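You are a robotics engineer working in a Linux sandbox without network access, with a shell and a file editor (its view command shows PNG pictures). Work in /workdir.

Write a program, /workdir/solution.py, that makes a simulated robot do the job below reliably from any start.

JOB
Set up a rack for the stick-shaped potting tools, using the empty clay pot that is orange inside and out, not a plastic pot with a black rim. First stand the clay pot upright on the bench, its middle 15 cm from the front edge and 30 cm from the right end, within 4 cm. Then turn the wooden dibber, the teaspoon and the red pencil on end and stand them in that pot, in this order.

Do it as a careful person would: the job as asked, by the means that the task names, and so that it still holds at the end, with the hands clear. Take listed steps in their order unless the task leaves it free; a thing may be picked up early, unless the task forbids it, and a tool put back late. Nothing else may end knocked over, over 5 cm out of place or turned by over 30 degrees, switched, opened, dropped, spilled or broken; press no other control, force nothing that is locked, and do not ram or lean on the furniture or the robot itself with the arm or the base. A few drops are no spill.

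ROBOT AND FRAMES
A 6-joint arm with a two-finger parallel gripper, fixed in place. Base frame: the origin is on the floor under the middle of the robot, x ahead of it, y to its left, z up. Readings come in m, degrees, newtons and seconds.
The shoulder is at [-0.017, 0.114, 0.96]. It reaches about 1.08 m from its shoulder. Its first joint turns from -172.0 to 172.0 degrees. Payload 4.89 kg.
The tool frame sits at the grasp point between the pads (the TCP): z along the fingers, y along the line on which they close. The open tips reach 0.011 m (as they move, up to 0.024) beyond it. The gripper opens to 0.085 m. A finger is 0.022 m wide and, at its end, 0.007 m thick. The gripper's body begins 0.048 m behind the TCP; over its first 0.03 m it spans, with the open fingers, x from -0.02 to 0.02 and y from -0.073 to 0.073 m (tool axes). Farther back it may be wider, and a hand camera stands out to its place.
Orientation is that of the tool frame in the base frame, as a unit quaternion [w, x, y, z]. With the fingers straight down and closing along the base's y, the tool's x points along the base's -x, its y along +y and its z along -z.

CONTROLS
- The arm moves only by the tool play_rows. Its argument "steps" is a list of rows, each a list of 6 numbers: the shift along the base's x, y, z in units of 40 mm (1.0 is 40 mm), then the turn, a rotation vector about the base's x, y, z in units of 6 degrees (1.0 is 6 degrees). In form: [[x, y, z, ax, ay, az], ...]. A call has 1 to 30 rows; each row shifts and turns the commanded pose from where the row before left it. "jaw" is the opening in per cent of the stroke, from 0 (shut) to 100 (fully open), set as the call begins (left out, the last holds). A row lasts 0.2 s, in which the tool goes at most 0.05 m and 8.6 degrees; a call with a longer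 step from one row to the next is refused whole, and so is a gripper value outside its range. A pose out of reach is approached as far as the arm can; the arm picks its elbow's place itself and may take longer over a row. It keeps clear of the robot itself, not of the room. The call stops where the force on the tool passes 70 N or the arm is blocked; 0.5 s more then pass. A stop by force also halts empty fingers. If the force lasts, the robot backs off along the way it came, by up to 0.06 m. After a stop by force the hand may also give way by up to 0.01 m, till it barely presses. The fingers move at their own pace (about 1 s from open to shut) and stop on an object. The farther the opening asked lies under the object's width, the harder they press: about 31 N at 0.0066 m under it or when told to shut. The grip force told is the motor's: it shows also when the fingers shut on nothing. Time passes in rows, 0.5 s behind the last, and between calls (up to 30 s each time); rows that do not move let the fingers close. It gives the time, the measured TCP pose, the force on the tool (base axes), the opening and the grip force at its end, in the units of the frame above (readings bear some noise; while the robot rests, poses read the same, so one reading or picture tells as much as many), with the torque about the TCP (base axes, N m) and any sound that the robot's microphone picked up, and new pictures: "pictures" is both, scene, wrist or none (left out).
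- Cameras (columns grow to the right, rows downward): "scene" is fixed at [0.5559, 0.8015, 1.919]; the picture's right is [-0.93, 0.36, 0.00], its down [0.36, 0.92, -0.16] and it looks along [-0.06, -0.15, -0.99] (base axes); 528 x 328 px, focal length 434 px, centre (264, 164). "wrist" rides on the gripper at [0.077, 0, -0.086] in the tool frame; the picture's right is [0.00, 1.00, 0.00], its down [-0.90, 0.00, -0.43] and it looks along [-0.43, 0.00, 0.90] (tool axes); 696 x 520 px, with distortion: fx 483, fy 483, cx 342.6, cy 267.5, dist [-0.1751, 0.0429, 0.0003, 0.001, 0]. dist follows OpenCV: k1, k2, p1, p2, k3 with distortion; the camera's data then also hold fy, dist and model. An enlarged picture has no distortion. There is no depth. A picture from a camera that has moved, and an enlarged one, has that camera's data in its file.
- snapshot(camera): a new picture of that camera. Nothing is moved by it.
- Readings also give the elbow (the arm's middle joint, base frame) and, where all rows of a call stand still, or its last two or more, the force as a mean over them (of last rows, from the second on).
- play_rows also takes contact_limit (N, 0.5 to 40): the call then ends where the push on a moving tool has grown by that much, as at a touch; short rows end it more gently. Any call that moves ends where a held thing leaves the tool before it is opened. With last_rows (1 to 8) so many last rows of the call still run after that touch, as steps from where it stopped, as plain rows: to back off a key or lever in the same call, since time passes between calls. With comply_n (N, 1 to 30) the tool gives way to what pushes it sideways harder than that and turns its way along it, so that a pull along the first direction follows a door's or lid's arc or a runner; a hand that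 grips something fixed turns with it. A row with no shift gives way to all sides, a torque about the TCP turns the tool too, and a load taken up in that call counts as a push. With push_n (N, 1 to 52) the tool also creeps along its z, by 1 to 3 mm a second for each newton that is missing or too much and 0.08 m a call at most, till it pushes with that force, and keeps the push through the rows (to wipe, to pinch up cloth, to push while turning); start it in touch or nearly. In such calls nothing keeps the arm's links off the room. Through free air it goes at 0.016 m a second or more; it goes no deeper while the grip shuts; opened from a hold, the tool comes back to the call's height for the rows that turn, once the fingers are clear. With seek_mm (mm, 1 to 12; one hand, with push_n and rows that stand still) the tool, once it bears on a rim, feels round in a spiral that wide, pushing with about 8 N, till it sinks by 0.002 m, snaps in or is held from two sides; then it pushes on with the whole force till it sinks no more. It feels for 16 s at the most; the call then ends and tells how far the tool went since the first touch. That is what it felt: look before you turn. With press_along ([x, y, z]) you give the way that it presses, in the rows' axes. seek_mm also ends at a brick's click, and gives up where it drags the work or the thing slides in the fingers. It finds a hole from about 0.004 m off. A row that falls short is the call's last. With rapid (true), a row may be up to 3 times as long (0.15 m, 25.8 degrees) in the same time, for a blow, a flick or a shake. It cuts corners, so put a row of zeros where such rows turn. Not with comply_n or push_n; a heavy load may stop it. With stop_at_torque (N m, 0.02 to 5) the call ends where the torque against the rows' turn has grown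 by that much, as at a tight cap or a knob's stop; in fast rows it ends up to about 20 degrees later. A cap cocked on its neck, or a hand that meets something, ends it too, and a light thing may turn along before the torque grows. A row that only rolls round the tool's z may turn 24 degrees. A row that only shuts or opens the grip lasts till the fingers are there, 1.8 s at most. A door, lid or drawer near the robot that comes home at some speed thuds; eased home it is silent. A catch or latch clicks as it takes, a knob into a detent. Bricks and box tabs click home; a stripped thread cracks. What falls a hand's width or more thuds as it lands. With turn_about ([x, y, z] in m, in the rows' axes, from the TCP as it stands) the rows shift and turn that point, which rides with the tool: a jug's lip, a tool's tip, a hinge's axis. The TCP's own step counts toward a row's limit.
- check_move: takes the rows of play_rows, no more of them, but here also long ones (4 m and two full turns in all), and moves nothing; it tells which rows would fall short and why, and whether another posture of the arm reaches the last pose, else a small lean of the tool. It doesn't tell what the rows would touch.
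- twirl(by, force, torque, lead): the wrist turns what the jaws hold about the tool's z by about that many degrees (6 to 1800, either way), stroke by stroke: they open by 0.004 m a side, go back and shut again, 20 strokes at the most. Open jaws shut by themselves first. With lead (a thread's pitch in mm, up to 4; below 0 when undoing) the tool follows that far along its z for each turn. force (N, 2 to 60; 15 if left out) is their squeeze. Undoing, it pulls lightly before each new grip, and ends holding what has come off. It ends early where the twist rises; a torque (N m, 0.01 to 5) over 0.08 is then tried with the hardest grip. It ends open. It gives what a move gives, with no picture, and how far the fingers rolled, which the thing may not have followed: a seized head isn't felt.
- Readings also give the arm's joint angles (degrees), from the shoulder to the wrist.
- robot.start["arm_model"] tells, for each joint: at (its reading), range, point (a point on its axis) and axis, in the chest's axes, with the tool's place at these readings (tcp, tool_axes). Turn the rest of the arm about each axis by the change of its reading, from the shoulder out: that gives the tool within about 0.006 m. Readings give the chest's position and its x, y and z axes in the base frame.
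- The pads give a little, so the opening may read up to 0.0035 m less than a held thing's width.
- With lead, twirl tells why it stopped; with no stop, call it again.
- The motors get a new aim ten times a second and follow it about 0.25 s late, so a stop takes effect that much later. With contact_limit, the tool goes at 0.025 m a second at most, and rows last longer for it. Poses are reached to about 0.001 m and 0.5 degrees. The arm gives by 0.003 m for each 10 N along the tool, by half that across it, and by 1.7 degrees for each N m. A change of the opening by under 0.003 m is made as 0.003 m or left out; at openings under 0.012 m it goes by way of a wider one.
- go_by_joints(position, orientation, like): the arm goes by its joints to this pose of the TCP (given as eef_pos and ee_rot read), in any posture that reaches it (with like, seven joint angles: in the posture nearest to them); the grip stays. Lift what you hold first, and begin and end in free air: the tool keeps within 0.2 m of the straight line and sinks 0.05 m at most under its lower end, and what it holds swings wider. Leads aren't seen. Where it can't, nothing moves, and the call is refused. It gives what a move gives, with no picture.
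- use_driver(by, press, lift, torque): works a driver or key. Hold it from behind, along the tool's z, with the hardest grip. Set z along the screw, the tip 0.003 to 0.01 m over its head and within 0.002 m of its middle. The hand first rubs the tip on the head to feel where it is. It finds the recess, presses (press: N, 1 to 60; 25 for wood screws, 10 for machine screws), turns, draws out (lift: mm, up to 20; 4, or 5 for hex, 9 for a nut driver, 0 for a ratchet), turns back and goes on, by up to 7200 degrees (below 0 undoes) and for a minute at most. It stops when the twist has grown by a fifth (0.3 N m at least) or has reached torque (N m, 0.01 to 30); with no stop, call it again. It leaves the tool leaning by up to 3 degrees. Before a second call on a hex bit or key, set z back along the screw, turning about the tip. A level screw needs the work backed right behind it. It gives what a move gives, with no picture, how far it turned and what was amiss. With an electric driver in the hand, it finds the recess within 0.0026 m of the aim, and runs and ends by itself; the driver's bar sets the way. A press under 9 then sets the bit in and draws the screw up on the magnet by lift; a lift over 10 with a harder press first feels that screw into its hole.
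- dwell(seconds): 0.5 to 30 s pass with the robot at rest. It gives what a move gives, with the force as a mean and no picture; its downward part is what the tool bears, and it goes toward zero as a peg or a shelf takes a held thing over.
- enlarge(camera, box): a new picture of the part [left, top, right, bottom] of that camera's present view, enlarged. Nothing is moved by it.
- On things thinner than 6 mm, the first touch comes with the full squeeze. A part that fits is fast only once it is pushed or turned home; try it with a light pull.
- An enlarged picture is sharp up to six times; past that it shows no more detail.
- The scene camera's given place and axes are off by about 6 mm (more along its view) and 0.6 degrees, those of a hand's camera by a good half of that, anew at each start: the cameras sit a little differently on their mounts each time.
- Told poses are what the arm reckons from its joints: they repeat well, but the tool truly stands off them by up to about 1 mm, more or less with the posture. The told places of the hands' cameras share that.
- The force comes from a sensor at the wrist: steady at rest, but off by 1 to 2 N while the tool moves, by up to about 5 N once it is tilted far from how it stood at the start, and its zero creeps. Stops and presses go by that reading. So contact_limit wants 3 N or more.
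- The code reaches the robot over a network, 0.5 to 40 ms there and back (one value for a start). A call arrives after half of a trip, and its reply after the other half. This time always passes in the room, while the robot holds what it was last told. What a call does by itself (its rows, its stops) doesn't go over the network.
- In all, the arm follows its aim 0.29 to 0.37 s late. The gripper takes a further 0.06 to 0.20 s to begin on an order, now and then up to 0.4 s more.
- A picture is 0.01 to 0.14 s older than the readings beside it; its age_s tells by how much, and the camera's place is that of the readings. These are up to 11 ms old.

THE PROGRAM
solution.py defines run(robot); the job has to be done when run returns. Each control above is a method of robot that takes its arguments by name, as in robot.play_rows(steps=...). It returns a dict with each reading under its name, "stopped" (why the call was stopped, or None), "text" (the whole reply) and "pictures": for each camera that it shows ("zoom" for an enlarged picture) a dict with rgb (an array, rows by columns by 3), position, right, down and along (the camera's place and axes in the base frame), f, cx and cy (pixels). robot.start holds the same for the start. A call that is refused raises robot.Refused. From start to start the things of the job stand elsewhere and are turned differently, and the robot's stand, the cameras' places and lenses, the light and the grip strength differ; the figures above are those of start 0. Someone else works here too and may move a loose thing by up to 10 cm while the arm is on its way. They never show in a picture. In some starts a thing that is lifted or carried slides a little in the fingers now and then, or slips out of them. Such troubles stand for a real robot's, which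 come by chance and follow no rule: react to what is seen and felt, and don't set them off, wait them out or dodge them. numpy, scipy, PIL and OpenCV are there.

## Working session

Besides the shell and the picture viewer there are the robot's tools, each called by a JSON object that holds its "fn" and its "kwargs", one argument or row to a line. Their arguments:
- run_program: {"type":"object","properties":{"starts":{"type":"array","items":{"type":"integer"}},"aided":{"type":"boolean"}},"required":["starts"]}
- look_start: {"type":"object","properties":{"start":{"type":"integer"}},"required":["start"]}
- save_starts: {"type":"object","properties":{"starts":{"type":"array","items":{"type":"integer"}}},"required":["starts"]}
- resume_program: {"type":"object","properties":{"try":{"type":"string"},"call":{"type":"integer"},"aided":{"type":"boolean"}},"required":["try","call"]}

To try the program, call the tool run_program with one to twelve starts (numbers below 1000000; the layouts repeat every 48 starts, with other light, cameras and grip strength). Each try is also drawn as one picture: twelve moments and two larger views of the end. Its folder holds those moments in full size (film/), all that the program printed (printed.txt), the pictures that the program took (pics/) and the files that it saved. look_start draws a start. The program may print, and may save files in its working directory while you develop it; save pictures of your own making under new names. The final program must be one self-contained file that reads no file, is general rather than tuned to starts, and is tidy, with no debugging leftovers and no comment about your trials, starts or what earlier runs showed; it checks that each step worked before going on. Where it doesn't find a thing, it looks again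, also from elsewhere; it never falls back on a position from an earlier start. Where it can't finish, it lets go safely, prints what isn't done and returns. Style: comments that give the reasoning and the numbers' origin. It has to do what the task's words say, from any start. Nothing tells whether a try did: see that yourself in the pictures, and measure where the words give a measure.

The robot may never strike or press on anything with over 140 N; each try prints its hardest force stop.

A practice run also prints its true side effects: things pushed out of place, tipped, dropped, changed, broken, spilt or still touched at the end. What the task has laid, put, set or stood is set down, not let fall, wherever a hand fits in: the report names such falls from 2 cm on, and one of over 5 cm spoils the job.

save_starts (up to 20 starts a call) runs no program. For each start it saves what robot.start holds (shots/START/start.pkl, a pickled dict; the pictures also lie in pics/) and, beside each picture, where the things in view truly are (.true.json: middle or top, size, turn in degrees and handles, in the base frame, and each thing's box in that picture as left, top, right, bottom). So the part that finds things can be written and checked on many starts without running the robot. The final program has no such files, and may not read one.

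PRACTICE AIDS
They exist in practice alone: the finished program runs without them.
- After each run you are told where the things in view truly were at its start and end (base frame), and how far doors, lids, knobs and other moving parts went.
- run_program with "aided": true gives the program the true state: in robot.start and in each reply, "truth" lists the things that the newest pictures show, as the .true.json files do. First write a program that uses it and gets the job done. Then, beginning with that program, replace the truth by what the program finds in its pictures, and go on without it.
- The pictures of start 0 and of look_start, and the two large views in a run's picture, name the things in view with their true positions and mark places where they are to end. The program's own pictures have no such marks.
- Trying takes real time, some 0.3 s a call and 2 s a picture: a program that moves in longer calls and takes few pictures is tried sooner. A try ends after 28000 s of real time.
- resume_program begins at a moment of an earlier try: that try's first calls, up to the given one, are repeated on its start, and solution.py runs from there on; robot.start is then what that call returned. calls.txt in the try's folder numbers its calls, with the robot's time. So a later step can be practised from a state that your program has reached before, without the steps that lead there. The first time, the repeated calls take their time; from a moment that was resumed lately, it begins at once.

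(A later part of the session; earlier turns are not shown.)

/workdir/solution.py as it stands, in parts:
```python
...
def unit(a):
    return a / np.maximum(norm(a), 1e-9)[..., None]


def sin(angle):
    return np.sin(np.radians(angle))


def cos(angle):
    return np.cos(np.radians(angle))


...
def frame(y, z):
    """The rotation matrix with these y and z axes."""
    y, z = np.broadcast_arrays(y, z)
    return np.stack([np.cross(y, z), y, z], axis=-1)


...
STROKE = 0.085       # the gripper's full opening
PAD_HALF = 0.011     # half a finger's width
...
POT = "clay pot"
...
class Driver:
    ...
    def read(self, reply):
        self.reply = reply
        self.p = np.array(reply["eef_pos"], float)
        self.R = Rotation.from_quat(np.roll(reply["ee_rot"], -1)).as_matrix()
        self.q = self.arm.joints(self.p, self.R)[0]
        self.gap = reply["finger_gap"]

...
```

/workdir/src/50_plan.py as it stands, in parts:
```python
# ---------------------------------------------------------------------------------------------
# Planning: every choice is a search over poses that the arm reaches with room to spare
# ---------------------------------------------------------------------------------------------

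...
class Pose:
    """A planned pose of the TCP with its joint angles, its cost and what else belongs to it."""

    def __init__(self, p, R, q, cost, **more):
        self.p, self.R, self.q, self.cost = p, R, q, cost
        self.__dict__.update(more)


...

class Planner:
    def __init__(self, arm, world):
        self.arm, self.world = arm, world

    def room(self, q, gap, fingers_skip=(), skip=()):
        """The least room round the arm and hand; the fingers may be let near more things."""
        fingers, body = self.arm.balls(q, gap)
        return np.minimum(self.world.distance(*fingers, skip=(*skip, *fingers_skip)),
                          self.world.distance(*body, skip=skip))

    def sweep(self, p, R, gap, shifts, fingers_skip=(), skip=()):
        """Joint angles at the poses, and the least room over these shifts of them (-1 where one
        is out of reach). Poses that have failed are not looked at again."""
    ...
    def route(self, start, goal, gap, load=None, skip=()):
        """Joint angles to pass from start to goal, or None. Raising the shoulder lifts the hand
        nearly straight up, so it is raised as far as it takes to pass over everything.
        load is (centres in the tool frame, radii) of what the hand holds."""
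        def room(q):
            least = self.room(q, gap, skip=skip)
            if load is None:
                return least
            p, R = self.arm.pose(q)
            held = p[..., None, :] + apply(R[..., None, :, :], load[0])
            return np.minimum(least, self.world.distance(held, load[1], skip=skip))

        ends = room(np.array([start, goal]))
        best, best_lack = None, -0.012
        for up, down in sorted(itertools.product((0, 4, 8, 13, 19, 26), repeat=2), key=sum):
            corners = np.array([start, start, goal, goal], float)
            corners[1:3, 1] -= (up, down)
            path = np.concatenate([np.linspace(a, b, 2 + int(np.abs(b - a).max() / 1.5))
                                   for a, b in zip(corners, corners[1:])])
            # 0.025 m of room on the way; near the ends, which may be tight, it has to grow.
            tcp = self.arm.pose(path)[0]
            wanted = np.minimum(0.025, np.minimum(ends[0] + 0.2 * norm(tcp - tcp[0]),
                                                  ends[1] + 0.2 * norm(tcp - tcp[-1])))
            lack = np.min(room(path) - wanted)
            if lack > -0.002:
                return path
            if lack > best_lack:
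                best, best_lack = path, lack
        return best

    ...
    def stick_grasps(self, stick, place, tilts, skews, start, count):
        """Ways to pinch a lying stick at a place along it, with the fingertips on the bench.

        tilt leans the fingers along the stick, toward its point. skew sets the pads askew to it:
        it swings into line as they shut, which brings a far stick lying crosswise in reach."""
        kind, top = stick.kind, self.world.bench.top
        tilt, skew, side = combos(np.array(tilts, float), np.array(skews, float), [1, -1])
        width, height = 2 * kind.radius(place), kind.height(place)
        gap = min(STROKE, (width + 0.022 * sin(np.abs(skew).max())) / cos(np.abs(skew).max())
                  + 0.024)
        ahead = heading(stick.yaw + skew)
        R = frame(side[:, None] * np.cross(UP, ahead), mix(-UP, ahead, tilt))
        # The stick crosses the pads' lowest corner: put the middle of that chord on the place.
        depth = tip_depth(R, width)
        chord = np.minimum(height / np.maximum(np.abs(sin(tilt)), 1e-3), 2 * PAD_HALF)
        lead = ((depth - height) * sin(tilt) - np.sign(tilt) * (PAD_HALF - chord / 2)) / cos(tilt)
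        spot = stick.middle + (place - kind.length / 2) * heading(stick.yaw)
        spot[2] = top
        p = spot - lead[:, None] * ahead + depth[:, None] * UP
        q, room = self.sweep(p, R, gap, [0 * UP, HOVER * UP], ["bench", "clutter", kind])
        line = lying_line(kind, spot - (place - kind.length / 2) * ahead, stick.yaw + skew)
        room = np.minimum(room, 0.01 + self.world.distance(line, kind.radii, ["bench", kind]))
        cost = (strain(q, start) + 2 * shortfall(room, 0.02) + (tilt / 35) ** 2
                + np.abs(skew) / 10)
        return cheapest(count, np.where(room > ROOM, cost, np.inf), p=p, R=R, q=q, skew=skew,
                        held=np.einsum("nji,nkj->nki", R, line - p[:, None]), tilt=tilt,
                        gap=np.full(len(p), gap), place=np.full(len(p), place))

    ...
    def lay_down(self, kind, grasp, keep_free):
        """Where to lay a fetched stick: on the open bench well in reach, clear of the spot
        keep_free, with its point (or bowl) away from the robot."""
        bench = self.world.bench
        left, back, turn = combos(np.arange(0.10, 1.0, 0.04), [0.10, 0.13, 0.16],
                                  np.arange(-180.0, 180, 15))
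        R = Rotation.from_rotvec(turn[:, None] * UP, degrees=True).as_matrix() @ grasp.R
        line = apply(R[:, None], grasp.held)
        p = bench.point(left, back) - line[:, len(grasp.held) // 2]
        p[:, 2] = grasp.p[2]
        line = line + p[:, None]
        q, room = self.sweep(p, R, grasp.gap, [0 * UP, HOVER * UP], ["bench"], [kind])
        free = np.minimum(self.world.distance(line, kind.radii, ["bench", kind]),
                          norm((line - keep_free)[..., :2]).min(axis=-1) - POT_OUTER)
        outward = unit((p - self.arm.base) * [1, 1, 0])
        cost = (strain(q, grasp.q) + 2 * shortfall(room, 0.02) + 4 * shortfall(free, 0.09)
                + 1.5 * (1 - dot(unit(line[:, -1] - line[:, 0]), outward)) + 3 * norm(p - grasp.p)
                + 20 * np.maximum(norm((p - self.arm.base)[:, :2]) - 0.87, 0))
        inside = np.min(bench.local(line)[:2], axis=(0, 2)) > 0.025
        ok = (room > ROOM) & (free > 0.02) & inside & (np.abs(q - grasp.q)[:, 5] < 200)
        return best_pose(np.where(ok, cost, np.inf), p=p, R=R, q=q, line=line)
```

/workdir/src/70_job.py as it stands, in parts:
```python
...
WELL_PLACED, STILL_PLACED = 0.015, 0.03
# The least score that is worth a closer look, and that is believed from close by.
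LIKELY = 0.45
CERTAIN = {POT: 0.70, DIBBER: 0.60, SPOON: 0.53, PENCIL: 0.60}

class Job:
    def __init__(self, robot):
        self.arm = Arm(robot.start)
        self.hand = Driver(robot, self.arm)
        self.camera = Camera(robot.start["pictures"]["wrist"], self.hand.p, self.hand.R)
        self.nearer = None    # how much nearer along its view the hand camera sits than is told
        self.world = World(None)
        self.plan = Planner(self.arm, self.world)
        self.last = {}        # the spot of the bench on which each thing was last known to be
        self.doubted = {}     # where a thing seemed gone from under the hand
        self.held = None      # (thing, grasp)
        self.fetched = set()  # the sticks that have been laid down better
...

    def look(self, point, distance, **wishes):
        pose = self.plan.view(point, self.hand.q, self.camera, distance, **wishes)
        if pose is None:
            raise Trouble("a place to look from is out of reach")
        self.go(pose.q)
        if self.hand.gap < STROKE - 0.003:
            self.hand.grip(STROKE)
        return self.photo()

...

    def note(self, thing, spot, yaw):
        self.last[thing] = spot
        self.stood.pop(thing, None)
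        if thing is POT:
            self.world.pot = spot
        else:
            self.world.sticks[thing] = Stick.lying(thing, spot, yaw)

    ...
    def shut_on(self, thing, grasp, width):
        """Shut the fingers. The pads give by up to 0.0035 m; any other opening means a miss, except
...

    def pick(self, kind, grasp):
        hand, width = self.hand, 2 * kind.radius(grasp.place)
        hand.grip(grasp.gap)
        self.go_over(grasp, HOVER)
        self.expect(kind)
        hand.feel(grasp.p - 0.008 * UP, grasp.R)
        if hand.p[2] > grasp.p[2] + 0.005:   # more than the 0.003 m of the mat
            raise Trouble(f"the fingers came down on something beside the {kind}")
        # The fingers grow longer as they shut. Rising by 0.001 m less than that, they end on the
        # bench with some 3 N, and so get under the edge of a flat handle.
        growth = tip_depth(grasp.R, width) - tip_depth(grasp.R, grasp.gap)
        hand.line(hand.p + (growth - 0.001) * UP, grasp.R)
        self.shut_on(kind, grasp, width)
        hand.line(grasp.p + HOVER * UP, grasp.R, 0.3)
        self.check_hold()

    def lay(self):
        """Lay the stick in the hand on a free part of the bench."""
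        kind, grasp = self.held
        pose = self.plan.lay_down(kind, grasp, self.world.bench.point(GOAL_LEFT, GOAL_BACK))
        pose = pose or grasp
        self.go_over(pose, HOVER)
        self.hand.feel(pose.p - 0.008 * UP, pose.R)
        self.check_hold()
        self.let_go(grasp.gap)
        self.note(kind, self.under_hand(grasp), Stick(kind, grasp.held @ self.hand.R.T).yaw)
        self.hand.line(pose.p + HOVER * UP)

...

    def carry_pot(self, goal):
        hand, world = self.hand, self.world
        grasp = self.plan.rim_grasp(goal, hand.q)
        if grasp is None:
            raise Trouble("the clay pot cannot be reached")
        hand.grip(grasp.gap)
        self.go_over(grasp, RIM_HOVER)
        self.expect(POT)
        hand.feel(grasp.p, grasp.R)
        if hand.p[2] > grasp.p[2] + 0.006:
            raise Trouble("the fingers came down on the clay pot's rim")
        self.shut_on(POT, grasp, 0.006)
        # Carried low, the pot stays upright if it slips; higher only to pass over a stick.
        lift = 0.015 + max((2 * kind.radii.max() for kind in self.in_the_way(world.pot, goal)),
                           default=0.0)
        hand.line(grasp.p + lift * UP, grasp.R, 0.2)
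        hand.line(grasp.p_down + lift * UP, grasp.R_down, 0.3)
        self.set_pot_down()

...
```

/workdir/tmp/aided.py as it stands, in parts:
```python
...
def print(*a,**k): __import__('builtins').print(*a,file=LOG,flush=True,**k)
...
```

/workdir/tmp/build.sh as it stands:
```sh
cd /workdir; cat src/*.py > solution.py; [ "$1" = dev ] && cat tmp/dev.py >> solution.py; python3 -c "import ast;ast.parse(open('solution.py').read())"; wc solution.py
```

```bash
cd /workdir; python3 - <<'E'
def edit(f,*pairs):
    s=open('src/'+f).read()
    for a,b in pairs:
        assert s.count(a)==1,(f,a,s.count(a))
        s=s.replace(a,b)
    open('src/'+f,'w').write(s)
edit('50_plan.py',
("""# Planning: every choice is a search over poses that the arm reaches with room to spare
""","""# Planning. Every choice is a search over the poses that the arm reaches with room to spare; the
# others are ruled out. The costs that rank the rest are weights set by judgement: 1 is a mild
# drawback, such as half the wanted room, or fingers that lean by 20 to 35 degrees.
"""),
("""class Planner:
    def __init__""","""class Planner:
    \"\"\"Chooses views, grasps, set-downs and the ways between them. start is the joint angles that
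    the arm comes from, gap the fingers' opening.\"\"\"

    def __init__"""),
("""    \"\"\"A planned pose of the TCP with its joint angles, its cost and what else belongs to it.\"\"\"
""","""    \"\"\"A planned pose of the TCP with its joint angles, its cost and what else belongs to it.
    A grasp has gap, the opening it begins with, and held, the thing's points in the tool frame.\"\"\"
"""),
("""        best, best_lack = None, -0.012
""","""        best, best_lack = None, -0.012    # a tight way will do, if it keeps half the room
"""),
("""        gap = min(STROKE, (width + 0.022 * sin(np.abs(skew).max())) / cos(np.abs(skew).max())
                  + 0.024)
""","""        # Open wide enough for the stick to lie askew between the pads, and 0.012 m more a side.
        most = np.abs(skew).max()
        gap = min(STROKE, (width + 2 * PAD_HALF * sin(most)) / cos(most) + 0.024)
"""),
("""        outward = unit((p - self.arm.base) * [1, 1, 0])
""","""        # Beyond 0.87 m the elbow is too straight to leave a choice of grasps.
        outward = unit((p - self.arm.base) * [1, 1, 0])
"""),
)
edit('70_job.py',
("""class Job:
    def __init__""","""class Job:
    \"\"\"The steps of the job, and what has been seen and done so far.\"\"\"

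    def __init__"""),
("""    def look(self, point, distance, **wishes):
""","""    def look(self, point, distance, **wishes):
        \"\"\"A picture of a point, from a pose chosen for that and with the fingers out of the way.\"\"\"
"""),
("""    def note(self, thing, spot, yaw):
""","""    def note(self, thing, spot, yaw):
        \"\"\"Remember that a thing is on the bench at this spot.\"\"\"
"""),
("""    def pick(self, kind, grasp):
""","""    def pick(self, kind, grasp):
        \"\"\"Come down round a lying stick till the fingertips feel the bench, pinch it and lift.\"\"\"
"""),
("""    def carry_pot(self, goal):
""","""    def carry_pot(self, goal):
        \"\"\"Pinch the pot's wall, which is 0.006 m thick at the collar, and set it down at goal.\"\"\"
"""),
("""        pose = pose or grasp
""","""        pose = pose or grasp    # with no better place, back where it was taken from
"""),
("""# The least score that is worth a closer look, and that is believed from close by.
""","""# A score is the mean fit of an outline: 1 where all of it is sharp, up to 0.5 for chance likenesses
# in the wood's grain. The least that is worth a closer look, and that is believed from close by:
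"""),
)
E
sh tmp/build.sh; awk 'length>100{print FILENAME":"FNR": "$0}' src/*.py; sed -n '/^# The job$/,$p' solution.py; tail -c 300 src/50_plan.py | cat -A | tail -4
```

```text
 1418  9168 72042 solution.py
# The job
# ---------------------------------------------------------------------------------------------

STICKS = (DIBBER, SPOON, PENCIL)       # in the order asked for
TRIES = 14                             # for each step; a missed grasp or a slip uses up one
FAR, NEAR = 0.45, 0.30                 # the hand camera's distances, to search and to measure
STOPS = (0.20, 0.55, 0.90)             # along the bench; from FAR each look covers 0.6 m of it
EMPTY = 0.001                          # shut fingers that read less than this hold nothing
AWKWARD = 9.0                          # the planned cost from which a stick is first laid better
# The pot may stand 0.04 m off its place, and is measured to 0.01 m. It is set down well within
# that; later, with sticks in it, it is carried again only if it has been moved near the limit.
WELL_PLACED, STILL_PLACED = 0.015, 0.03
# A score is the mean fit of an outline: 1 where all of it is sharp, up to 0.5 for chance likenesses
# in the wood's grain. The least that is worth a closer look, and that is believed from close by:
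LIKELY = 0.45
CERTAIN = {POT: 0.70, DIBBER: 0.60, SPOON: 0.53, PENCIL: 0.60}


class Job:
    """The steps of the job, and what has been seen and done so far."""

    def __init__(self, robot):
        self.arm = Arm(robot.start)
        self.hand = Driver(robot, self.arm)
        self.camera = Camera(robot.start["pictures"]["wrist"], self.hand.p, self.hand.R)
        self.nearer = None    # how much nearer along its view the hand camera sits than is told
        self.world = World(None)
        self.plan = Planner(self.arm, self.world)
        self.last = {}        # the spot of the bench on which each thing was last known to be
        self.doubted = {}     # where a thing seemed gone from under the hand
        self.held = None      # (thing, grasp)
        self.fetched = set()  # the sticks that have been laid down better
        self.stood = {}       # for each stick let go in the pot: (bearing of its lean, point down)

    # Looking ---------------------------------------------------------------------------------

    def photo(self):
        return self.hand.photo(self.nearer or 0.0)

    def look(self, point, distance, **wishes):
        """A picture of a point, from a pose chosen for that and with the fingers out of the way."""
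        pose = self.plan.view(point, self.hand.q, self.camera, distance, **wishes)
        if pose is None:
            raise Trouble("a place to look from is out of reach")
        self.go(pose.q)
        if self.hand.gap < STROKE - 0.003:
            self.hand.grip(STROKE)
        return self.photo()

    def find_bench(self, picture):
        """The fixed camera shows the corner roughly; it may take the shelf under the bench for
        the top. The hand camera, from above the top, sees nothing but floor beyond the edges."""
        photo = Photo(picture)
        near = photo.aimed_at(BENCH_HEIGHT)
        self.world.bench, _ = find_corner(photo, near, atan2(near[1], near[0]), 0.9, 30, 0.004)
        for side in (None, None, None, 0, 120, 240):
            guess = self.world.bench
            photo = self.look(guess.point(STOPS[0], 0.13), FAR, side=side, level=True)
            self.world.bench, agreement = find_corner(
                photo, guess.point(0.1, 0.05), atan2(*guess.back[1::-1]), 0.4, 4, 0.0015)
            if agreement > 0.3 and norm(self.world.bench.corner - guess.corner) < 0.03:
                return photo
        raise Trouble("the bench's front right corner was not found")

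    def fits(self, photo, thing, span):
        """(score, spot, yaw) of the likely places for a thing in a picture, best first."""
        bench, pot = self.world.bench, self.world.pot

        def possible(spot, yaw):
            if thing is POT:
                return True
            line = lying_line(thing, spot, yaw)
            return ((pot is None or norm((line - pot)[:, :2]).min() > POT_WALL[0, 0])
                    and (thing is not DIBBER or photo.wooden(line, bench)))

        left, back, _ = bench.local(photo.aimed_at(bench.top))
        fits = photo.search(PATTERNS[thing], bench, (max(left - span, 0.0), left + span),
                            (max(back - span, 0.0), 0.40))
        return [(score, spot, yaw) for score, spot, yaw in fits
                if score > LIKELY and bench.clutter_distance(spot) > 0 and possible(spot, yaw)]

    def note(self, thing, spot, yaw):
        """Remember that a thing is on the bench at this spot."""
        self.last[thing] = spot
        self.stood.pop(thing, None)
        if thing is POT:
            self.world.pot = spot
        else:
            self.world.sticks[thing] = Stick.lying(thing, spot, yaw)

    def note_in_pot(self, kind, bearing, point_down):
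        self.stood[kind] = bearing, point_down
        self.world.sticks[kind] = Leaning(kind, self.world.pot, bearing, point_down)

    def survey(self, picture):
        """Look along the open front of the bench, so that the arm knows what to keep clear of."""
        photos = [self.find_bench(picture)]
        for left in STOPS[1:]:
            photos.append(self.look(self.world.bench.point(left, 0.13), FAR, level=True))
        for thing in (POT, *STICKS):
            fits = [fit for photo in photos for fit in self.fits(photo, thing, 0.30)]
            if fits:
                self.note(thing, *max(fits, key=lambda fit: fit[0])[1:])

    def guesses(self, thing):
        """Spots at which a thing may be, each with the side to look from: where it last was, then
        whatever looks like it from above and, since glare or the pot may hide it, from two sides.
        A stick that was let go in the pot can only have fallen near that."""
        bench, stops = self.world.bench, [*STOPS, STOPS[-1] + 0.2]
        if thing in self.stood:
            stops = [bench.local(self.world.pot)[0]]
        elif thing in self.last:
            yield self.last[thing], None
            here = np.clip(bench.local(self.last[thing])[0], stops[0], stops[-1])
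            stops = [here, *sorted(stops, key=lambda left: abs(left - here))]
        front = atan2(*-bench.back[1::-1])
        for side, left in itertools.product((None, front + 45, front - 45), stops):
            photo = self.look(bench.point(left, 0.15), FAR, side=side, level=True)
            for _, spot, _ in self.fits(photo, thing, 0.30)[:1]:
                yield spot, side

    def find(self, thing):
        """Measure from close by where a thing is; gives the picture, or None if it is nowhere."""
        for spot, side in self.guesses(thing):
            # Off the picture's middle it is seen less well, and it may still be on the move.
            for _ in range(3):
                photo = self.look(spot + (0.08 if thing is POT else 0.0) * UP, NEAR, side=side)
                fits = self.fits(photo, thing, 0.17)
                if not fits:
                    break
                aimed, (score, spot, yaw) = spot, fits[0]
                if norm(spot - aimed) > 0.04:
                    continue
                if thing is POT and self.nearer is None:
                    score, spot, nearer = photo.fit_distance(PATTERNS[POT], spot)
                    self.nearer = nearer if score > CERTAIN[POT] else None
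                if score > CERTAIN[thing]:
                    self.note(thing, spot, yaw)
                    return photo
                break
        self.last.pop(thing, None)
        return None

    def expect(self, thing):
        """Make sure that nobody has moved a thing while the arm was on its way, as far as it is
        in view. A look from above that has found it unmoved overrules the same doubt again."""
        spot = self.last[thing]
        if thing in self.doubted and norm(self.doubted.pop(thing) - spot) < 0.006:
            return
        if self.held:
            # With a stick on end the hand camera looks past the pot. The fixed camera tells its
            # place to about 0.02 m, unless the arm hides it.
            photo = Photo(self.hand.picture("scene"))
            around = [(at - 0.12, at + 0.12) for at in self.world.bench.local(spot)[:2]]
            moved = any(score > 0.52 and norm(seen - spot) > 0.04 for score, seen, _
                        in photo.search(PATTERNS[thing], self.world.bench, *around)[:1])
        else:
            yaw = 0.0 if thing is POT else self.world.sticks[thing].yaw
            moved = not self.photo().agrees(PATTERNS[thing], spot, yaw)
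        if moved:
            self.doubted[thing] = spot
            raise Trouble(f"the {thing} is not where it was")

    def check_pot(self):
        """Look into the pot; gives the sticks that are seen leaning in it."""
        photo = self.find(POT)
        if photo is None:
            raise Trouble("the clay pot was not found")
        seen = rim_crossings(photo, self.world.pot, self.stood)
        for kind, (bearing, point_down) in self.stood.items():
            self.note_in_pot(kind, seen.get(kind, bearing), point_down)
        return seen

    # Handling --------------------------------------------------------------------------------

    def go(self, q):
        """To these joint angles, over everything; more gently with a stick in the hand."""
        load, skip = None, ()
        if self.held:
            kind, grasp = self.held
            load, skip = (grasp.held, kind.radii), [kind]
        path = self.plan.route(self.hand.q, q, self.hand.gap, load, skip)
        if path is None:
            # Raising the shoulder also draws the hand in; close behind the pot, rise straight.
            self.hand.line(self.hand.p + POT_HEIGHT * UP)
            path = self.plan.route(self.hand.q, q, self.hand.gap, load, skip)
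        if path is None:
            raise Trouble("no way there is clear")
        self.hand.follow(path, 0.7 if self.held else 1.0)

    def go_over(self, pose, height):
        self.go(self.arm.joints(pose.p + height * UP, pose.R)[0])

    def under_hand(self, grasp):
        """The spot of the bench under the middle of what is held with this grasp."""
        return self.world.bench.under(self.hand.p + self.hand.R @ grasp.held.mean(axis=0))

    def shut_on(self, thing, grasp, width):
        """Shut the fingers. The pads give by up to 0.0035 m; any other opening means a miss, except
        that the spoon's flat handle may roll on edge between them, which holds as well."""
        self.hand.grip(0.0)
        least = EMPTY if thing is SPOON else max(width - 0.0045, EMPTY)
        if not least < self.hand.gap < width + 0.0045:
            self.hand.grip(grasp.gap)
            raise Trouble(f"the fingers did not shut on the {thing}")
        self.held = thing, grasp

    def check_hold(self):
        if self.hand.gap < EMPTY:
            raise Trouble(f"the {self.held[0]} has slipped out of the fingers")

    def let_go(self, gap):
        self.hand.grip(gap)
        self.held = None

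    def pick(self, kind, grasp):
        """Come down round a lying stick till the fingertips feel the bench, pinch it and lift."""
        hand, width = self.hand, 2 * kind.radius(grasp.place)
        hand.grip(grasp.gap)
        self.go_over(grasp, HOVER)
        self.expect(kind)
        hand.feel(grasp.p - 0.008 * UP, grasp.R)
        if hand.p[2] > grasp.p[2] + 0.005:   # more than the 0.003 m of the mat
            raise Trouble(f"the fingers came down on something beside the {kind}")
        # The fingers grow longer as they shut. Rising by 0.001 m less than that, they end on the
        # bench with some 3 N, and so get under the edge of a flat handle.
        growth = tip_depth(grasp.R, width) - tip_depth(grasp.R, grasp.gap)
        hand.line(hand.p + (growth - 0.001) * UP, grasp.R)
        self.shut_on(kind, grasp, width)
        hand.line(grasp.p + HOVER * UP, grasp.R, 0.3)
        self.check_hold()

    def lay(self):
        """Lay the stick in the hand on a free part of the bench."""
        kind, grasp = self.held
        pose = self.plan.lay_down(kind, grasp, self.world.bench.point(GOAL_LEFT, GOAL_BACK))
        pose = pose or grasp    # with no better place, back where it was taken from
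        self.go_over(pose, HOVER)
        self.hand.feel(pose.p - 0.008 * UP, pose.R)
        self.check_hold()
        self.let_go(grasp.gap)
        self.note(kind, self.under_hand(grasp), Stick(kind, grasp.held @ self.hand.R.T).yaw)
        self.hand.line(pose.p + HOVER * UP)

    def fetch(self, kind):
        """Move a stick that lies badly for the arm, or in the pot's way."""
        grasp = self.plan.fetch_grasp(self.world.sticks[kind], self.hand.q)
        if grasp is None:
            raise Trouble(f"the {kind} cannot be reached")
        self.pick(kind, grasp)
        self.lay()

    def insert(self):
        """Turn the stick in the hand on end and lower it till its foot bears on the pot's floor."""
        hand, (kind, grasp), blocked = self.hand, self.held, []
        while True:
            pose = self.plan.stand(kind, grasp, hand.q, blocked) if len(blocked) < 4 else None
            if pose is None:
                self.doubted[POT] = self.world.pot
                raise Trouble(f"there is no room for the {kind} in the pot")
            self.go_over(pose, pose.rise)
            self.check_hold()
            self.expect(POT)
            hand.feel(pose.p - 0.015 * UP, pose.R, 3.0)
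            self.check_hold()
            if hand.p[2] < pose.p[2] + 0.017:    # from any higher it would fall 2 cm or more
                break
            blocked.append(pose.bearing)
            hand.line(pose.p + pose.rise * UP, pose.R, 0.3)
        self.let_go(pose.gap)
        self.note_in_pot(kind, pose.bearing, grasp.place < kind.length / 2)
        hand.line(hand.p - 0.04 * hand.R[:, 2] + 0.01 * UP, pace=0.2)
        hand.line(hand.p + 0.05 * UP)

    def carry_pot(self, goal):
        """Pinch the pot's wall, which is 0.006 m thick at the collar, and set it down at goal."""
        hand, world = self.hand, self.world
        grasp = self.plan.rim_grasp(goal, hand.q)
        if grasp is None:
            raise Trouble("the clay pot cannot be reached")
        hand.grip(grasp.gap)
        self.go_over(grasp, RIM_HOVER)
        self.expect(POT)
        hand.feel(grasp.p, grasp.R)
        if hand.p[2] > grasp.p[2] + 0.006:
            raise Trouble("the fingers came down on the clay pot's rim")
        self.shut_on(POT, grasp, 0.006)
        # Carried low, the pot stays upright if it slips; higher only to pass over a stick.
        lift = 0.015 + max((2 * kind.radii.max() for kind in self.in_the_way(world.pot, goal)),
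                           default=0.0)
        hand.line(grasp.p + lift * UP, grasp.R, 0.2)
        hand.line(grasp.p_down + lift * UP, grasp.R_down, 0.3)
        self.set_pot_down()

    def set_pot_down(self):
        hand, grasp = self.hand, self.held[1]
        hand.feel(hand.p - (hand.p[2] - grasp.p[2] + 0.010) * UP, hand.R)
        self.let_go(grasp.gap)
        self.note(POT, self.under_hand(grasp), 0.0)
        hand.line(hand.p + RIM_HOVER * UP)

    def in_the_way(self, start, goal):
        """The lying sticks that the pot's foot (0.036 m in radius) would pass over."""
        return [kind for kind, stick in self.world.sticks.items() if kind not in self.stood
                and segment_distance(stick.line, start, goal)[0].min() < 0.055]

    def recover(self):
        """After trouble: set down what is still held, and get the hand clear."""
        hand = self.hand
        hand.grip(0.0 if self.held else max(hand.gap, 0.02))   # gives a loose grip time to show
        if self.held and hand.gap < EMPTY:
            thing, grasp = self.held
            self.held = None
            self.note(thing, self.under_hand(grasp), 0.0)
            off = hand.p - self.world.pot
            if thing is not POT and off[2] > POT_HEIGHT - 0.01 and norm(off[:2]) < 0.12:
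                # It may have fallen in; the next look at the pot or beside it tells.
                self.note_in_pot(thing, atan2(off[1], off[0]), grasp.place < thing.length / 2)
        if self.held and self.held[0] is POT:
            self.set_pot_down()
        elif self.held:
            kind, grasp = self.held
            line = hand.p + grasp.held @ hand.R.T
            if norm((line - self.world.pot)[:, :2]).min() < POT_OUTER + 0.02:
                below_rim = self.world.pot[2] + POT_HEIGHT - line[:, 2].min()
                hand.line(hand.p + max(below_rim + 0.03, 0.0) * UP)
            self.lay()
        else:
            hand.line(hand.p + max(min(self.world.bench.top + 0.20 - hand.p[2], 0.05), 0.0) * UP)

    def let_go_safely(self):
        """If a thing could not be laid anywhere, set it down straight below, and rise."""
        try:
            if self.held:
                self.hand.feel(self.world.bench.under(self.hand.p), self.hand.R)
                self.let_go(self.held[1].gap)
            self.hand.line(self.hand.p + 0.08 * UP)
        except Trouble as trouble:
            print("The hand could not get clear:", trouble)

    def attempt(self, step, *arguments):
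        """Do a step, and recover if it goes wrong. Gives the trouble, or None."""
        try:
            step(*arguments)
            return None
        except Trouble as trouble:
            for _ in range(3):
                try:
                    self.recover()
                    break
                except Trouble:
                    continue
            return trouble

    # The steps of the job --------------------------------------------------------------------

    def move_pot(self, goal):
        """Carry the pot to the goal; if a stick lies there, move that away instead."""
        for kind in self.in_the_way(goal, goal):
            if self.find(kind) and kind in self.in_the_way(goal, goal):
                self.fetch(kind)
                return
        self.carry_pot(goal)

    def place_pot(self, within):
        """Have the pot within this distance of its place; gives the sticks seen in it."""
        goal, trouble = self.world.bench.point(GOAL_LEFT, GOAL_BACK), None
        for _ in range(TRIES):
            seen = self.check_pot()
            if norm(self.world.pot - goal) < within:
                return seen
            trouble = self.attempt(self.move_pot, goal)
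        raise Trouble(f"the clay pot is not in its place ({trouble})")

    def take(self, kind):
        """Take a stick to the pot. One that lies awkwardly is laid down better first."""
        grasp = self.plan.direct_grasp(self.world.sticks[kind], self.hand.q)
        if grasp is None or grasp.cost > AWKWARD and kind not in self.fetched:
            self.fetch(kind)
            self.fetched.add(kind)
        else:
            self.pick(kind, grasp)
            self.insert()

    def stand_stick(self, kind):
        """Have the stick standing in the pot."""
        if POT not in self.last:
            self.place_pot(STILL_PLACED)
        trouble = None
        for _ in range(TRIES):
            if not self.find(kind):
                if kind not in self.stood:
                    raise Trouble(f"the {kind} was not found")
                # Edge on or behind another stick, it does not show against the rim.
                print(f"The {kind} is not made out in the pot, but has not fallen beside it.")
                return
            trouble = self.attempt(self.take, kind)
            if (kind in self.stood or POT in self.doubted) and kind in self.place_pot(STILL_PLACED):
                return
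        raise Trouble(f"the {kind} would not go into the pot ({trouble})")

    def confirm(self):
        """A later stick may have lifted an earlier one out, so all are looked for once more."""
        seen = self.place_pot(STILL_PLACED)
        for kind in STICKS:
            if kind not in seen:
                self.stand_stick(kind)


def run(robot):
    job = Job(robot)
    steps = [("look over the bench", job.survey, robot.start["pictures"]["scene"]),
             ("stand the clay pot in its place", job.place_pot, WELL_PLACED),
             *[(f"stand the {kind} in the pot", job.stand_stick, kind) for kind in STICKS],
             ("see that it all holds", job.confirm)]
    for index, (_, *step) in enumerate(steps):
        trouble = job.attempt(*step) and job.attempt(*step)    # a step that fails gets a second go
        if trouble:
            job.let_go_safely()
            print(f"Stopped because {trouble}. Not done:",
                  "; ".join(name for name, *_ in steps[index:]))
            return
    print("The clay pot is in its place, with the dibber, the teaspoon and the pencil in it.")
        ok = (room > ROOM) & (free > 0.02) & inside & (np.abs(q - grasp.q)[:, 5] < 200)$
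        return best_pose(np.where(ok, cost, np.inf), p=p, R=R, q=q, line=line)$
$
$
```

```bash
cd /workdir; python3 - <<'E'
s=open('src/70_job.py').read()
s=s.replace('''"""Pinch the pot's wall, which is 0.006 m thick at the collar, and set it down at goal."""''','''"""Pinch the pot's collar, lift the pot a little and set it down at the goal."""''')
s=s.replace('''        self.shut_on(POT, grasp, 0.006)
''','''        self.shut_on(POT, grasp, 0.006)    # the wall's thickness, and its curve across a pad
''')
s=s.replace('''   # gives a loose grip time to show
''','''   # shows whether it is still held
''')
open('src/70_job.py','w').write(s)
E
sh tmp/build.sh; awk 'length>100{print FILENAME":"FNR": "$0}' solution.py; grep -n -i -E "truth|open\(|pickle|start [0-9]|trial|debug|earlier run" solution.py
```

```text
 1418  9175 72085 solution.py
```

{"fn": "run_program", "kwargs": {
  "starts": [32,33,34,35,36,37]
}}

```text
start 32: the program ran to its end; ended at 281 s after 125 calls; force stops 0; side effects: none; picture: runs/023_start32/film.png
truly, at the start (base frame, m): clay pot middle [0.722, 0.666, 0.85], turned -31.0 degrees; potting bench top [0.29, 0.926, 0.8], turned -45.0 degrees; wooden dibber middle [0.258, 1.024, 0.81], turned -49.0 degrees; teaspoon middle [0.788, 0.382, 0.807], turned 48.0 degrees; pencil middle [0.482, 0.771, 0.804], turned -169.0 degrees
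truly, at the end (base frame, m): clay pot middle [0.729, 0.521, 0.85], turned -35.0 degrees; potting bench top [0.29, 0.926, 0.8], turned -45.0 degrees; wooden dibber middle [0.726, 0.553, 0.875], turned -63.0 degrees; teaspoon middle [0.767, 0.529, 0.874], turned -160.0 degrees; pencil middle [0.765, 0.494, 0.891], turned -43.0 degrees; spray head middle [0.828, 0.781, 0.896], turned -45.0 degrees; mister nozzle middle [0.796, 0.813, 0.974], turned to 90.0 degrees (shut 0.0, open 90.0); mister trigger middle [0.801, 0.808, 0.933], turned to -0.0 degrees (shut 0.0, open 20.0); pot saucer middle [0.908, 0.612, 0.812], turned -45.0 degrees; plant mister middle [0.833, 0.777, 0.868], turned -45.0 degrees; plant label middle [0.632, 0.846, 0.804], turned -35.0 degrees; heated propagator plug middle [1.039, 0.481, 0.848], turned -45.0 degrees; propagator switch middle [0.907, 0.824, 0.834], turned to -12.0 degrees (shut -12.0, open 12.0); heated propagator cord middle [1.046, 0.546, 0.812]
truly, parts that move: mister nozzle turns from 0 (shut) to 90 (open) degrees: 90 at the start, 90 to 90 on the way, 90 at the end; mister trigger turns from 0 (shut) to 20 (open) degrees: -0 at the start, -0 to -0 on the way, -0 at the end; propagator switch turns from -12 (shut) to 12 (open) degrees: -12 at the start, -12 to -12 on the way, -12 at the end; thermostat dial turns from -90 (shut) to 90 (open) degrees: -90 at the start, -90 to -90 on the way, -90 at the end
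The clay pot is in its place, with the dibber, the teaspoon and the pencil in it.

start 33: the program ran to its end; ended at 239 s after 109 calls; force stops 0; side effects: none; picture: runs/023_start33/film.png
truly, at the start (base frame, m): clay pot middle [0.662, 0.584, 0.85], turned 43.0 degrees; potting bench top [0.325, 0.891, 0.8], turned -45.0 degrees; wooden dibber middle [0.297, 0.873, 0.81], turned 3.0 degrees; teaspoon middle [0.811, 0.35, 0.807], turned 84.0 degrees; pencil middle [0.499, 0.744, 0.804], turned 59.0 degrees
truly, at the end (base frame, m): clay pot middle [0.761, 0.479, 0.85], turned 45.0 degrees; potting bench top [0.325, 0.891, 0.8], turned -45.0 degrees; wooden dibber middle [0.754, 0.51, 0.875], turned -76.0 degrees; teaspoon middle [0.8, 0.477, 0.874], turned 173.0 degrees; pencil middle [0.769, 0.454, 0.876], turned 120.0 degrees; spray head middle [0.864, 0.745, 0.896], turned -45.0 degrees; plant mister middle [0.868, 0.741, 0.868], turned -45.0 degrees; pot saucer middle [0.944, 0.576, 0.812], turned -45.0 degrees; plant label middle [0.668, 0.81, 0.804], turned -35.0 degrees; propagator switch middle [0.943, 0.788, 0.834], turned to -12.0 degrees (shut -12.0, open 12.0); heated propagator plug middle [1.075, 0.445, 0.848], turned -45.0 degrees
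truly, parts that move: cloth drawer slides from 0 (shut) to 300 (open) mm: 0 at the start, 0 to 0 on the way, 0 at the end; propagator switch turns from -12 (shut) to 12 (open) degrees: -12 at the start, -12 to -12 on the way, -12 at the end
The clay pot is in its place, with the dibber, the teaspoon and the pencil in it.

start 34: the program ran to its end; ended at 227 s after 98 calls; force stops 0; side effects: none; picture: runs/023_start34/film.png
truly, at the start (base frame, m): clay pot middle [0.652, 0.592, 0.85], turned 151.0 degrees; potting bench top [0.325, 0.891, 0.8], turned -45.0 degrees; wooden dibber middle [0.37, 0.868, 0.81], turned -175.0 degrees; teaspoon middle [0.879, 0.413, 0.807], turned -149.0 degrees; pencil middle [0.442, 0.743, 0.804], turned -6.0 degrees
truly, at the end (base frame, m): clay pot middle [0.762, 0.482, 0.85], turned 153.0 degrees; potting bench top [0.325, 0.891, 0.8], turned -45.0 degrees; wooden dibber middle [0.75, 0.494, 0.866], turned 122.0 degrees; teaspoon middle [0.794, 0.503, 0.874], turned -149.0 degrees; pencil middle [0.802, 0.469, 0.889], turned 160.0 degrees; spray head middle [0.864, 0.746, 0.896], turned -45.0 degrees; mister nozzle middle [0.831, 0.778, 0.974], turned to 90.0 degrees (shut 0.0, open 90.0); mister trigger middle [0.837, 0.773, 0.933], turned to -0.0 degrees (shut 0.0, open 20.0); pot saucer middle [0.944, 0.577, 0.812], turned -45.0 degrees; plant mister middle [0.868, 0.741, 0.868], turned -45.0 degrees; heated propagator plug middle [1.075, 0.446, 0.848], turned -45.0 degrees; plant label middle [0.667, 0.81, 0.804], turned -35.0 degrees
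truly, parts that move: mister nozzle turns from 0 (shut) to 90 (open) degrees: 90 at the start, 90 to 90 on the way, 90 at the end; mister trigger turns from 0 (shut) to 20 (open) degrees: -0 at the start, -0 to -0 on the way, -0 at the end; propagator switch turns from -12 (shut) to 12 (open) degrees: -12 at the start, -12 to -12 on the way, -12 at the end; thermostat dial turns from -90 (shut) to 90 (open) degrees: -90 at the start, -90 to -90 on the way, -90 at the end; label drawer slides from 0 (shut) to 300 (open) mm: 0 at the start, 0 to 0 on the way, 0 at the end; cloth drawer slides from 0 (shut) to 300 (open) mm: 0 at the start, 0 to 0 on the way, 0 at the end; propagator lid turns from 0 (shut) to 98 (open) degrees: -0 at the start, -0 to -0 on the way, -0 at the end
The clay pot is in its place, with the dibber, the teaspoon and the pencil in it.

start 35: the program ran to its end; ended at 301 s after 136 calls; force stops 0; side effects: none; picture: runs/023_start35/film.png
truly, at the start (base frame, m): clay pot middle [0.609, 0.672, 0.85], turned 81.0 degrees; potting bench top [0.29, 0.926, 0.8], turned -45.0 degrees; wooden dibber middle [0.385, 0.9, 0.81], turned 80.0 degrees; teaspoon middle [0.907, 0.431, 0.807], turned 127.0 degrees; pencil middle [0.421, 0.748, 0.804], turned -179.0 degrees
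truly, at the end (base frame, m): clay pot middle [0.731, 0.515, 0.85], turned 83.0 degrees; potting bench top [0.29, 0.926, 0.8], turned -45.0 degrees; wooden dibber middle [0.761, 0.503, 0.875], turned 152.0 degrees; teaspoon middle [0.711, 0.512, 0.864], turned 39.0 degrees; pencil middle [0.706, 0.55, 0.889], turned -66.0 degrees; spray head middle [0.828, 0.781, 0.896], turned -45.0 degrees; mister nozzle middle [0.796, 0.813, 0.974], turned to 90.0 degrees (shut 0.0, open 90.0); mister trigger middle [0.801, 0.808, 0.933], turned to -0.0 degrees (shut 0.0, open 20.0); plant mister middle [0.833, 0.777, 0.868], turned -45.0 degrees; pot saucer middle [0.908, 0.612, 0.812], turned -45.0 degrees; cloth drawer middle [0.708, 0.595, 0.689], slid to 0.0 (shut 0.0, open 0.3); plant label middle [0.632, 0.846, 0.804], turned -35.0 degrees; heated propagator plug middle [1.039, 0.481, 0.848], turned -45.0 degrees; propagator switch middle [0.907, 0.824, 0.834], turned to -12.0 degrees (shut -12.0, open 12.0); heated propagator cord middle [1.046, 0.546, 0.812]
truly, parts that move: mister nozzle turns from 0 (shut) to 90 (open) degrees: 90 at the start, 90 to 90 on the way, 90 at the end; mister trigger turns from 0 (shut) to 20 (open) degrees: -0 at the start, -0 to -0 on the way, -0 at the end; cloth drawer slides from 0 (shut) to 300 (open) mm: 0 at the start, 0 to 0 on the way, 0 at the end; propagator switch turns from -12 (shut) to 12 (open) degrees: -12 at the start, -12 to -12 on the way, -12 at the end; thermostat dial turns from -90 (shut) to 90 (open) degrees: -90 at the start, -90 to -90 on the way, -90 at the end; label drawer slides from 0 (shut) to 300 (open) mm: 0 at the start, 0 to 0 on the way, 0 at the end; right vent slider slides from 0 (shut) to 10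 (open) mm: 0 at the start, 0 to 0 on the way, 0 at the end
The clay pot is in its place, with the dibber, the teaspoon and the pencil in it.

start 36: the program ran to its end; ended at 225 s after 97 calls; force stops 0; side effects: none; picture: runs/023_start36/film.png
truly, at the start (base frame, m): clay pot middle [0.582, 0.753, 0.85], turned -120.0 degrees; potting bench top [0.325, 0.891, 0.8], turned -45.0 degrees; wooden dibber middle [0.428, 0.846, 0.81], turned 90.0 degrees; teaspoon middle [0.888, 0.296, 0.807], turned -175.0 degrees; pencil middle [0.353, 0.782, 0.804], turned -30.0 degrees
truly, at the end (base frame, m): clay pot middle [0.762, 0.479, 0.85], turned -116.0 degrees; potting bench top [0.325, 0.891, 0.8], turned -45.0 degrees; wooden dibber middle [0.784, 0.46, 0.874], turned 142.0 degrees; teaspoon middle [0.776, 0.512, 0.872], turned -97.0 degrees; pencil middle [0.739, 0.514, 0.889], turned -63.0 degrees; spray head middle [0.864, 0.746, 0.896], turned -45.0 degrees; mister nozzle middle [0.831, 0.778, 0.974], turned to 90.0 degrees (shut 0.0, open 90.0); plant mister middle [0.868, 0.741, 0.868], turned -45.0 degrees; pot saucer middle [0.944, 0.577, 0.812], turned -45.0 degrees; plant label middle [0.667, 0.81, 0.804], turned -35.0 degrees; heated propagator plug middle [1.075, 0.446, 0.848], turned -45.0 degrees; propagator switch middle [0.943, 0.789, 0.834], turned to -12.0 degrees (shut -12.0, open 12.0); heated propagator cord middle [1.082, 0.511, 0.812]
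truly, parts that move: mister nozzle turns from 0 (shut) to 90 (open) degrees: 90 at the start, 90 to 90 on the way, 90 at the end; cloth drawer slides from 0 (shut) to 300 (open) mm: 0 at the start, 0 to 0 on the way, 0 at the end; propagator switch turns from -12 (shut) to 12 (open) degrees: -12 at the start, -12 to -12 on the way, -12 at the end; label drawer slides from 0 (shut) to 300 (open) mm: 0 at the start, 0 to 0 on the way, 0 at the end; thermostat dial turns from -90 (shut) to 90 (open) degrees: -90 at the start, -90 to -90 on the way, -90 at the end
The clay pot is in its place, with the dibber, the teaspoon and the pencil in it.

start 37: the program ran to its end; ended at 194 s after 83 calls; force stops 0; side effects: none; picture: runs/023_start37/film.png
truly, at the start (base frame, m): clay pot middle [0.691, 0.644, 0.85], turned -155.0 degrees; potting bench top [0.325, 0.891, 0.8], turned -45.0 degrees; wooden dibber middle [0.327, 0.759, 0.81], turned -26.0 degrees; teaspoon middle [0.927, 0.366, 0.807], turned -40.0 degrees; pencil middle [0.384, 0.89, 0.804], turned -47.0 degrees
truly, at the end (base frame, m): clay pot middle [0.764, 0.482, 0.85], turned -155.0 degrees; potting bench top [0.325, 0.891, 0.8], turned -45.0 degrees; wooden dibber middle [0.759, 0.512, 0.875], turned -83.0 degrees; teaspoon middle [0.802, 0.492, 0.874], turned -165.0 degrees; pencil middle [0.781, 0.462, 0.876], turned -41.0 degrees; spray head middle [0.864, 0.746, 0.896], turned -45.0 degrees; pot saucer middle [0.944, 0.577, 0.812], turned -45.0 degrees; mister nozzle middle [0.831, 0.778, 0.974], turned to 90.0 degrees (shut 0.0, open 90.0); mister trigger middle [0.837, 0.773, 0.933], turned to -0.0 degrees (shut 0.0, open 20.0); heated propagator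 plug middle [1.075, 0.446, 0.848], turned -45.0 degrees; plant mister middle [0.868, 0.741, 0.868], turned -45.0 degrees; cloth drawer middle [0.743, 0.56, 0.689], slid to 0.0 (shut 0.0, open 0.3); heated propagator cord middle [1.082, 0.511, 0.812]
truly, parts that move: mister nozzle turns from 0 (shut) to 90 (open) degrees: 90 at the start, 90 to 90 on the way, 90 at the end; mister trigger turns from 0 (shut) to 20 (open) degrees: -0 at the start, -0 to -0 on the way, -0 at the end; cloth drawer slides from 0 (shut) to 300 (open) mm: 0 at the start, 0 to 0 on the way, 0 at the end; thermostat dial turns from -90 (shut) to 90 (open) degrees: -90 at the start, -90 to -90 on the way, -90 at the end; label drawer slides from 0 (shut) to 300 (open) mm: 0 at the start, 0 to 0 on the way, 0 at the end
The clay pot is in its place, with the dibber, the teaspoon and the pencil in it.
```

View /workdir/runs/023_start35/film.png

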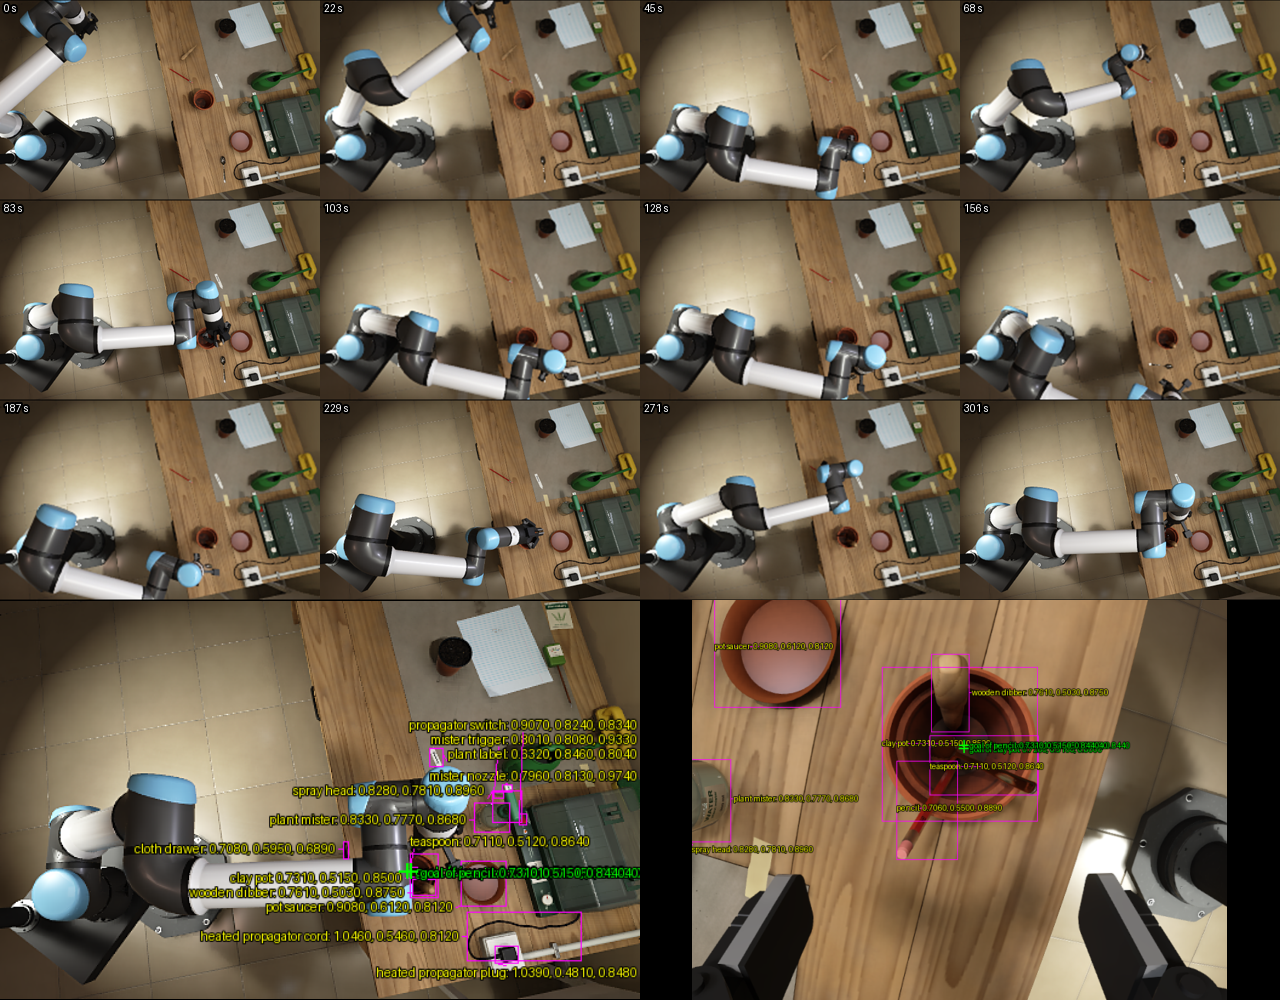

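```bash
cd /workdir; ls runs/023_start35 runs/023_start35/film; ls runs/023_start35/pics | tail -4
```

```text
runs/023_start35:
calls.txt
film
film.png
pics
printed.txt
solution.py

runs/023_start35/film:
00_0s.png
01_22s.png
02_45s.png
03_68s.png
04_83s.png
05_103s.png
06_128s.png
07_156s.png
08_187s.png
09_229s.png
10_271s.png
11_301s.png
165_wrist.json
165_wrist.png
167_wrist.json
167_wrist.png
```

```bash
cd /workdir; python3 - <<'E'
s=open('src/70_job.py').read()
a='''        except Trouble as trouble:
            for _ in range(3):
'''
assert s.count(a)==1
s=s.replace(a,'''        except Trouble as trouble:
            print(f"Setback at {self.hand.reply['t']:.0f} s: {trouble}.")
            for _ in range(3):
''')
open('src/70_job.py','w').write(s)
E
sh tmp/build.sh; cp solution.py tmp/final_candidate.py; md5sum solution.py
```

```text
 1419  9180 72159 solution.py
ec082addfb2b4b20e7cb732e174bd8db  solution.py
```

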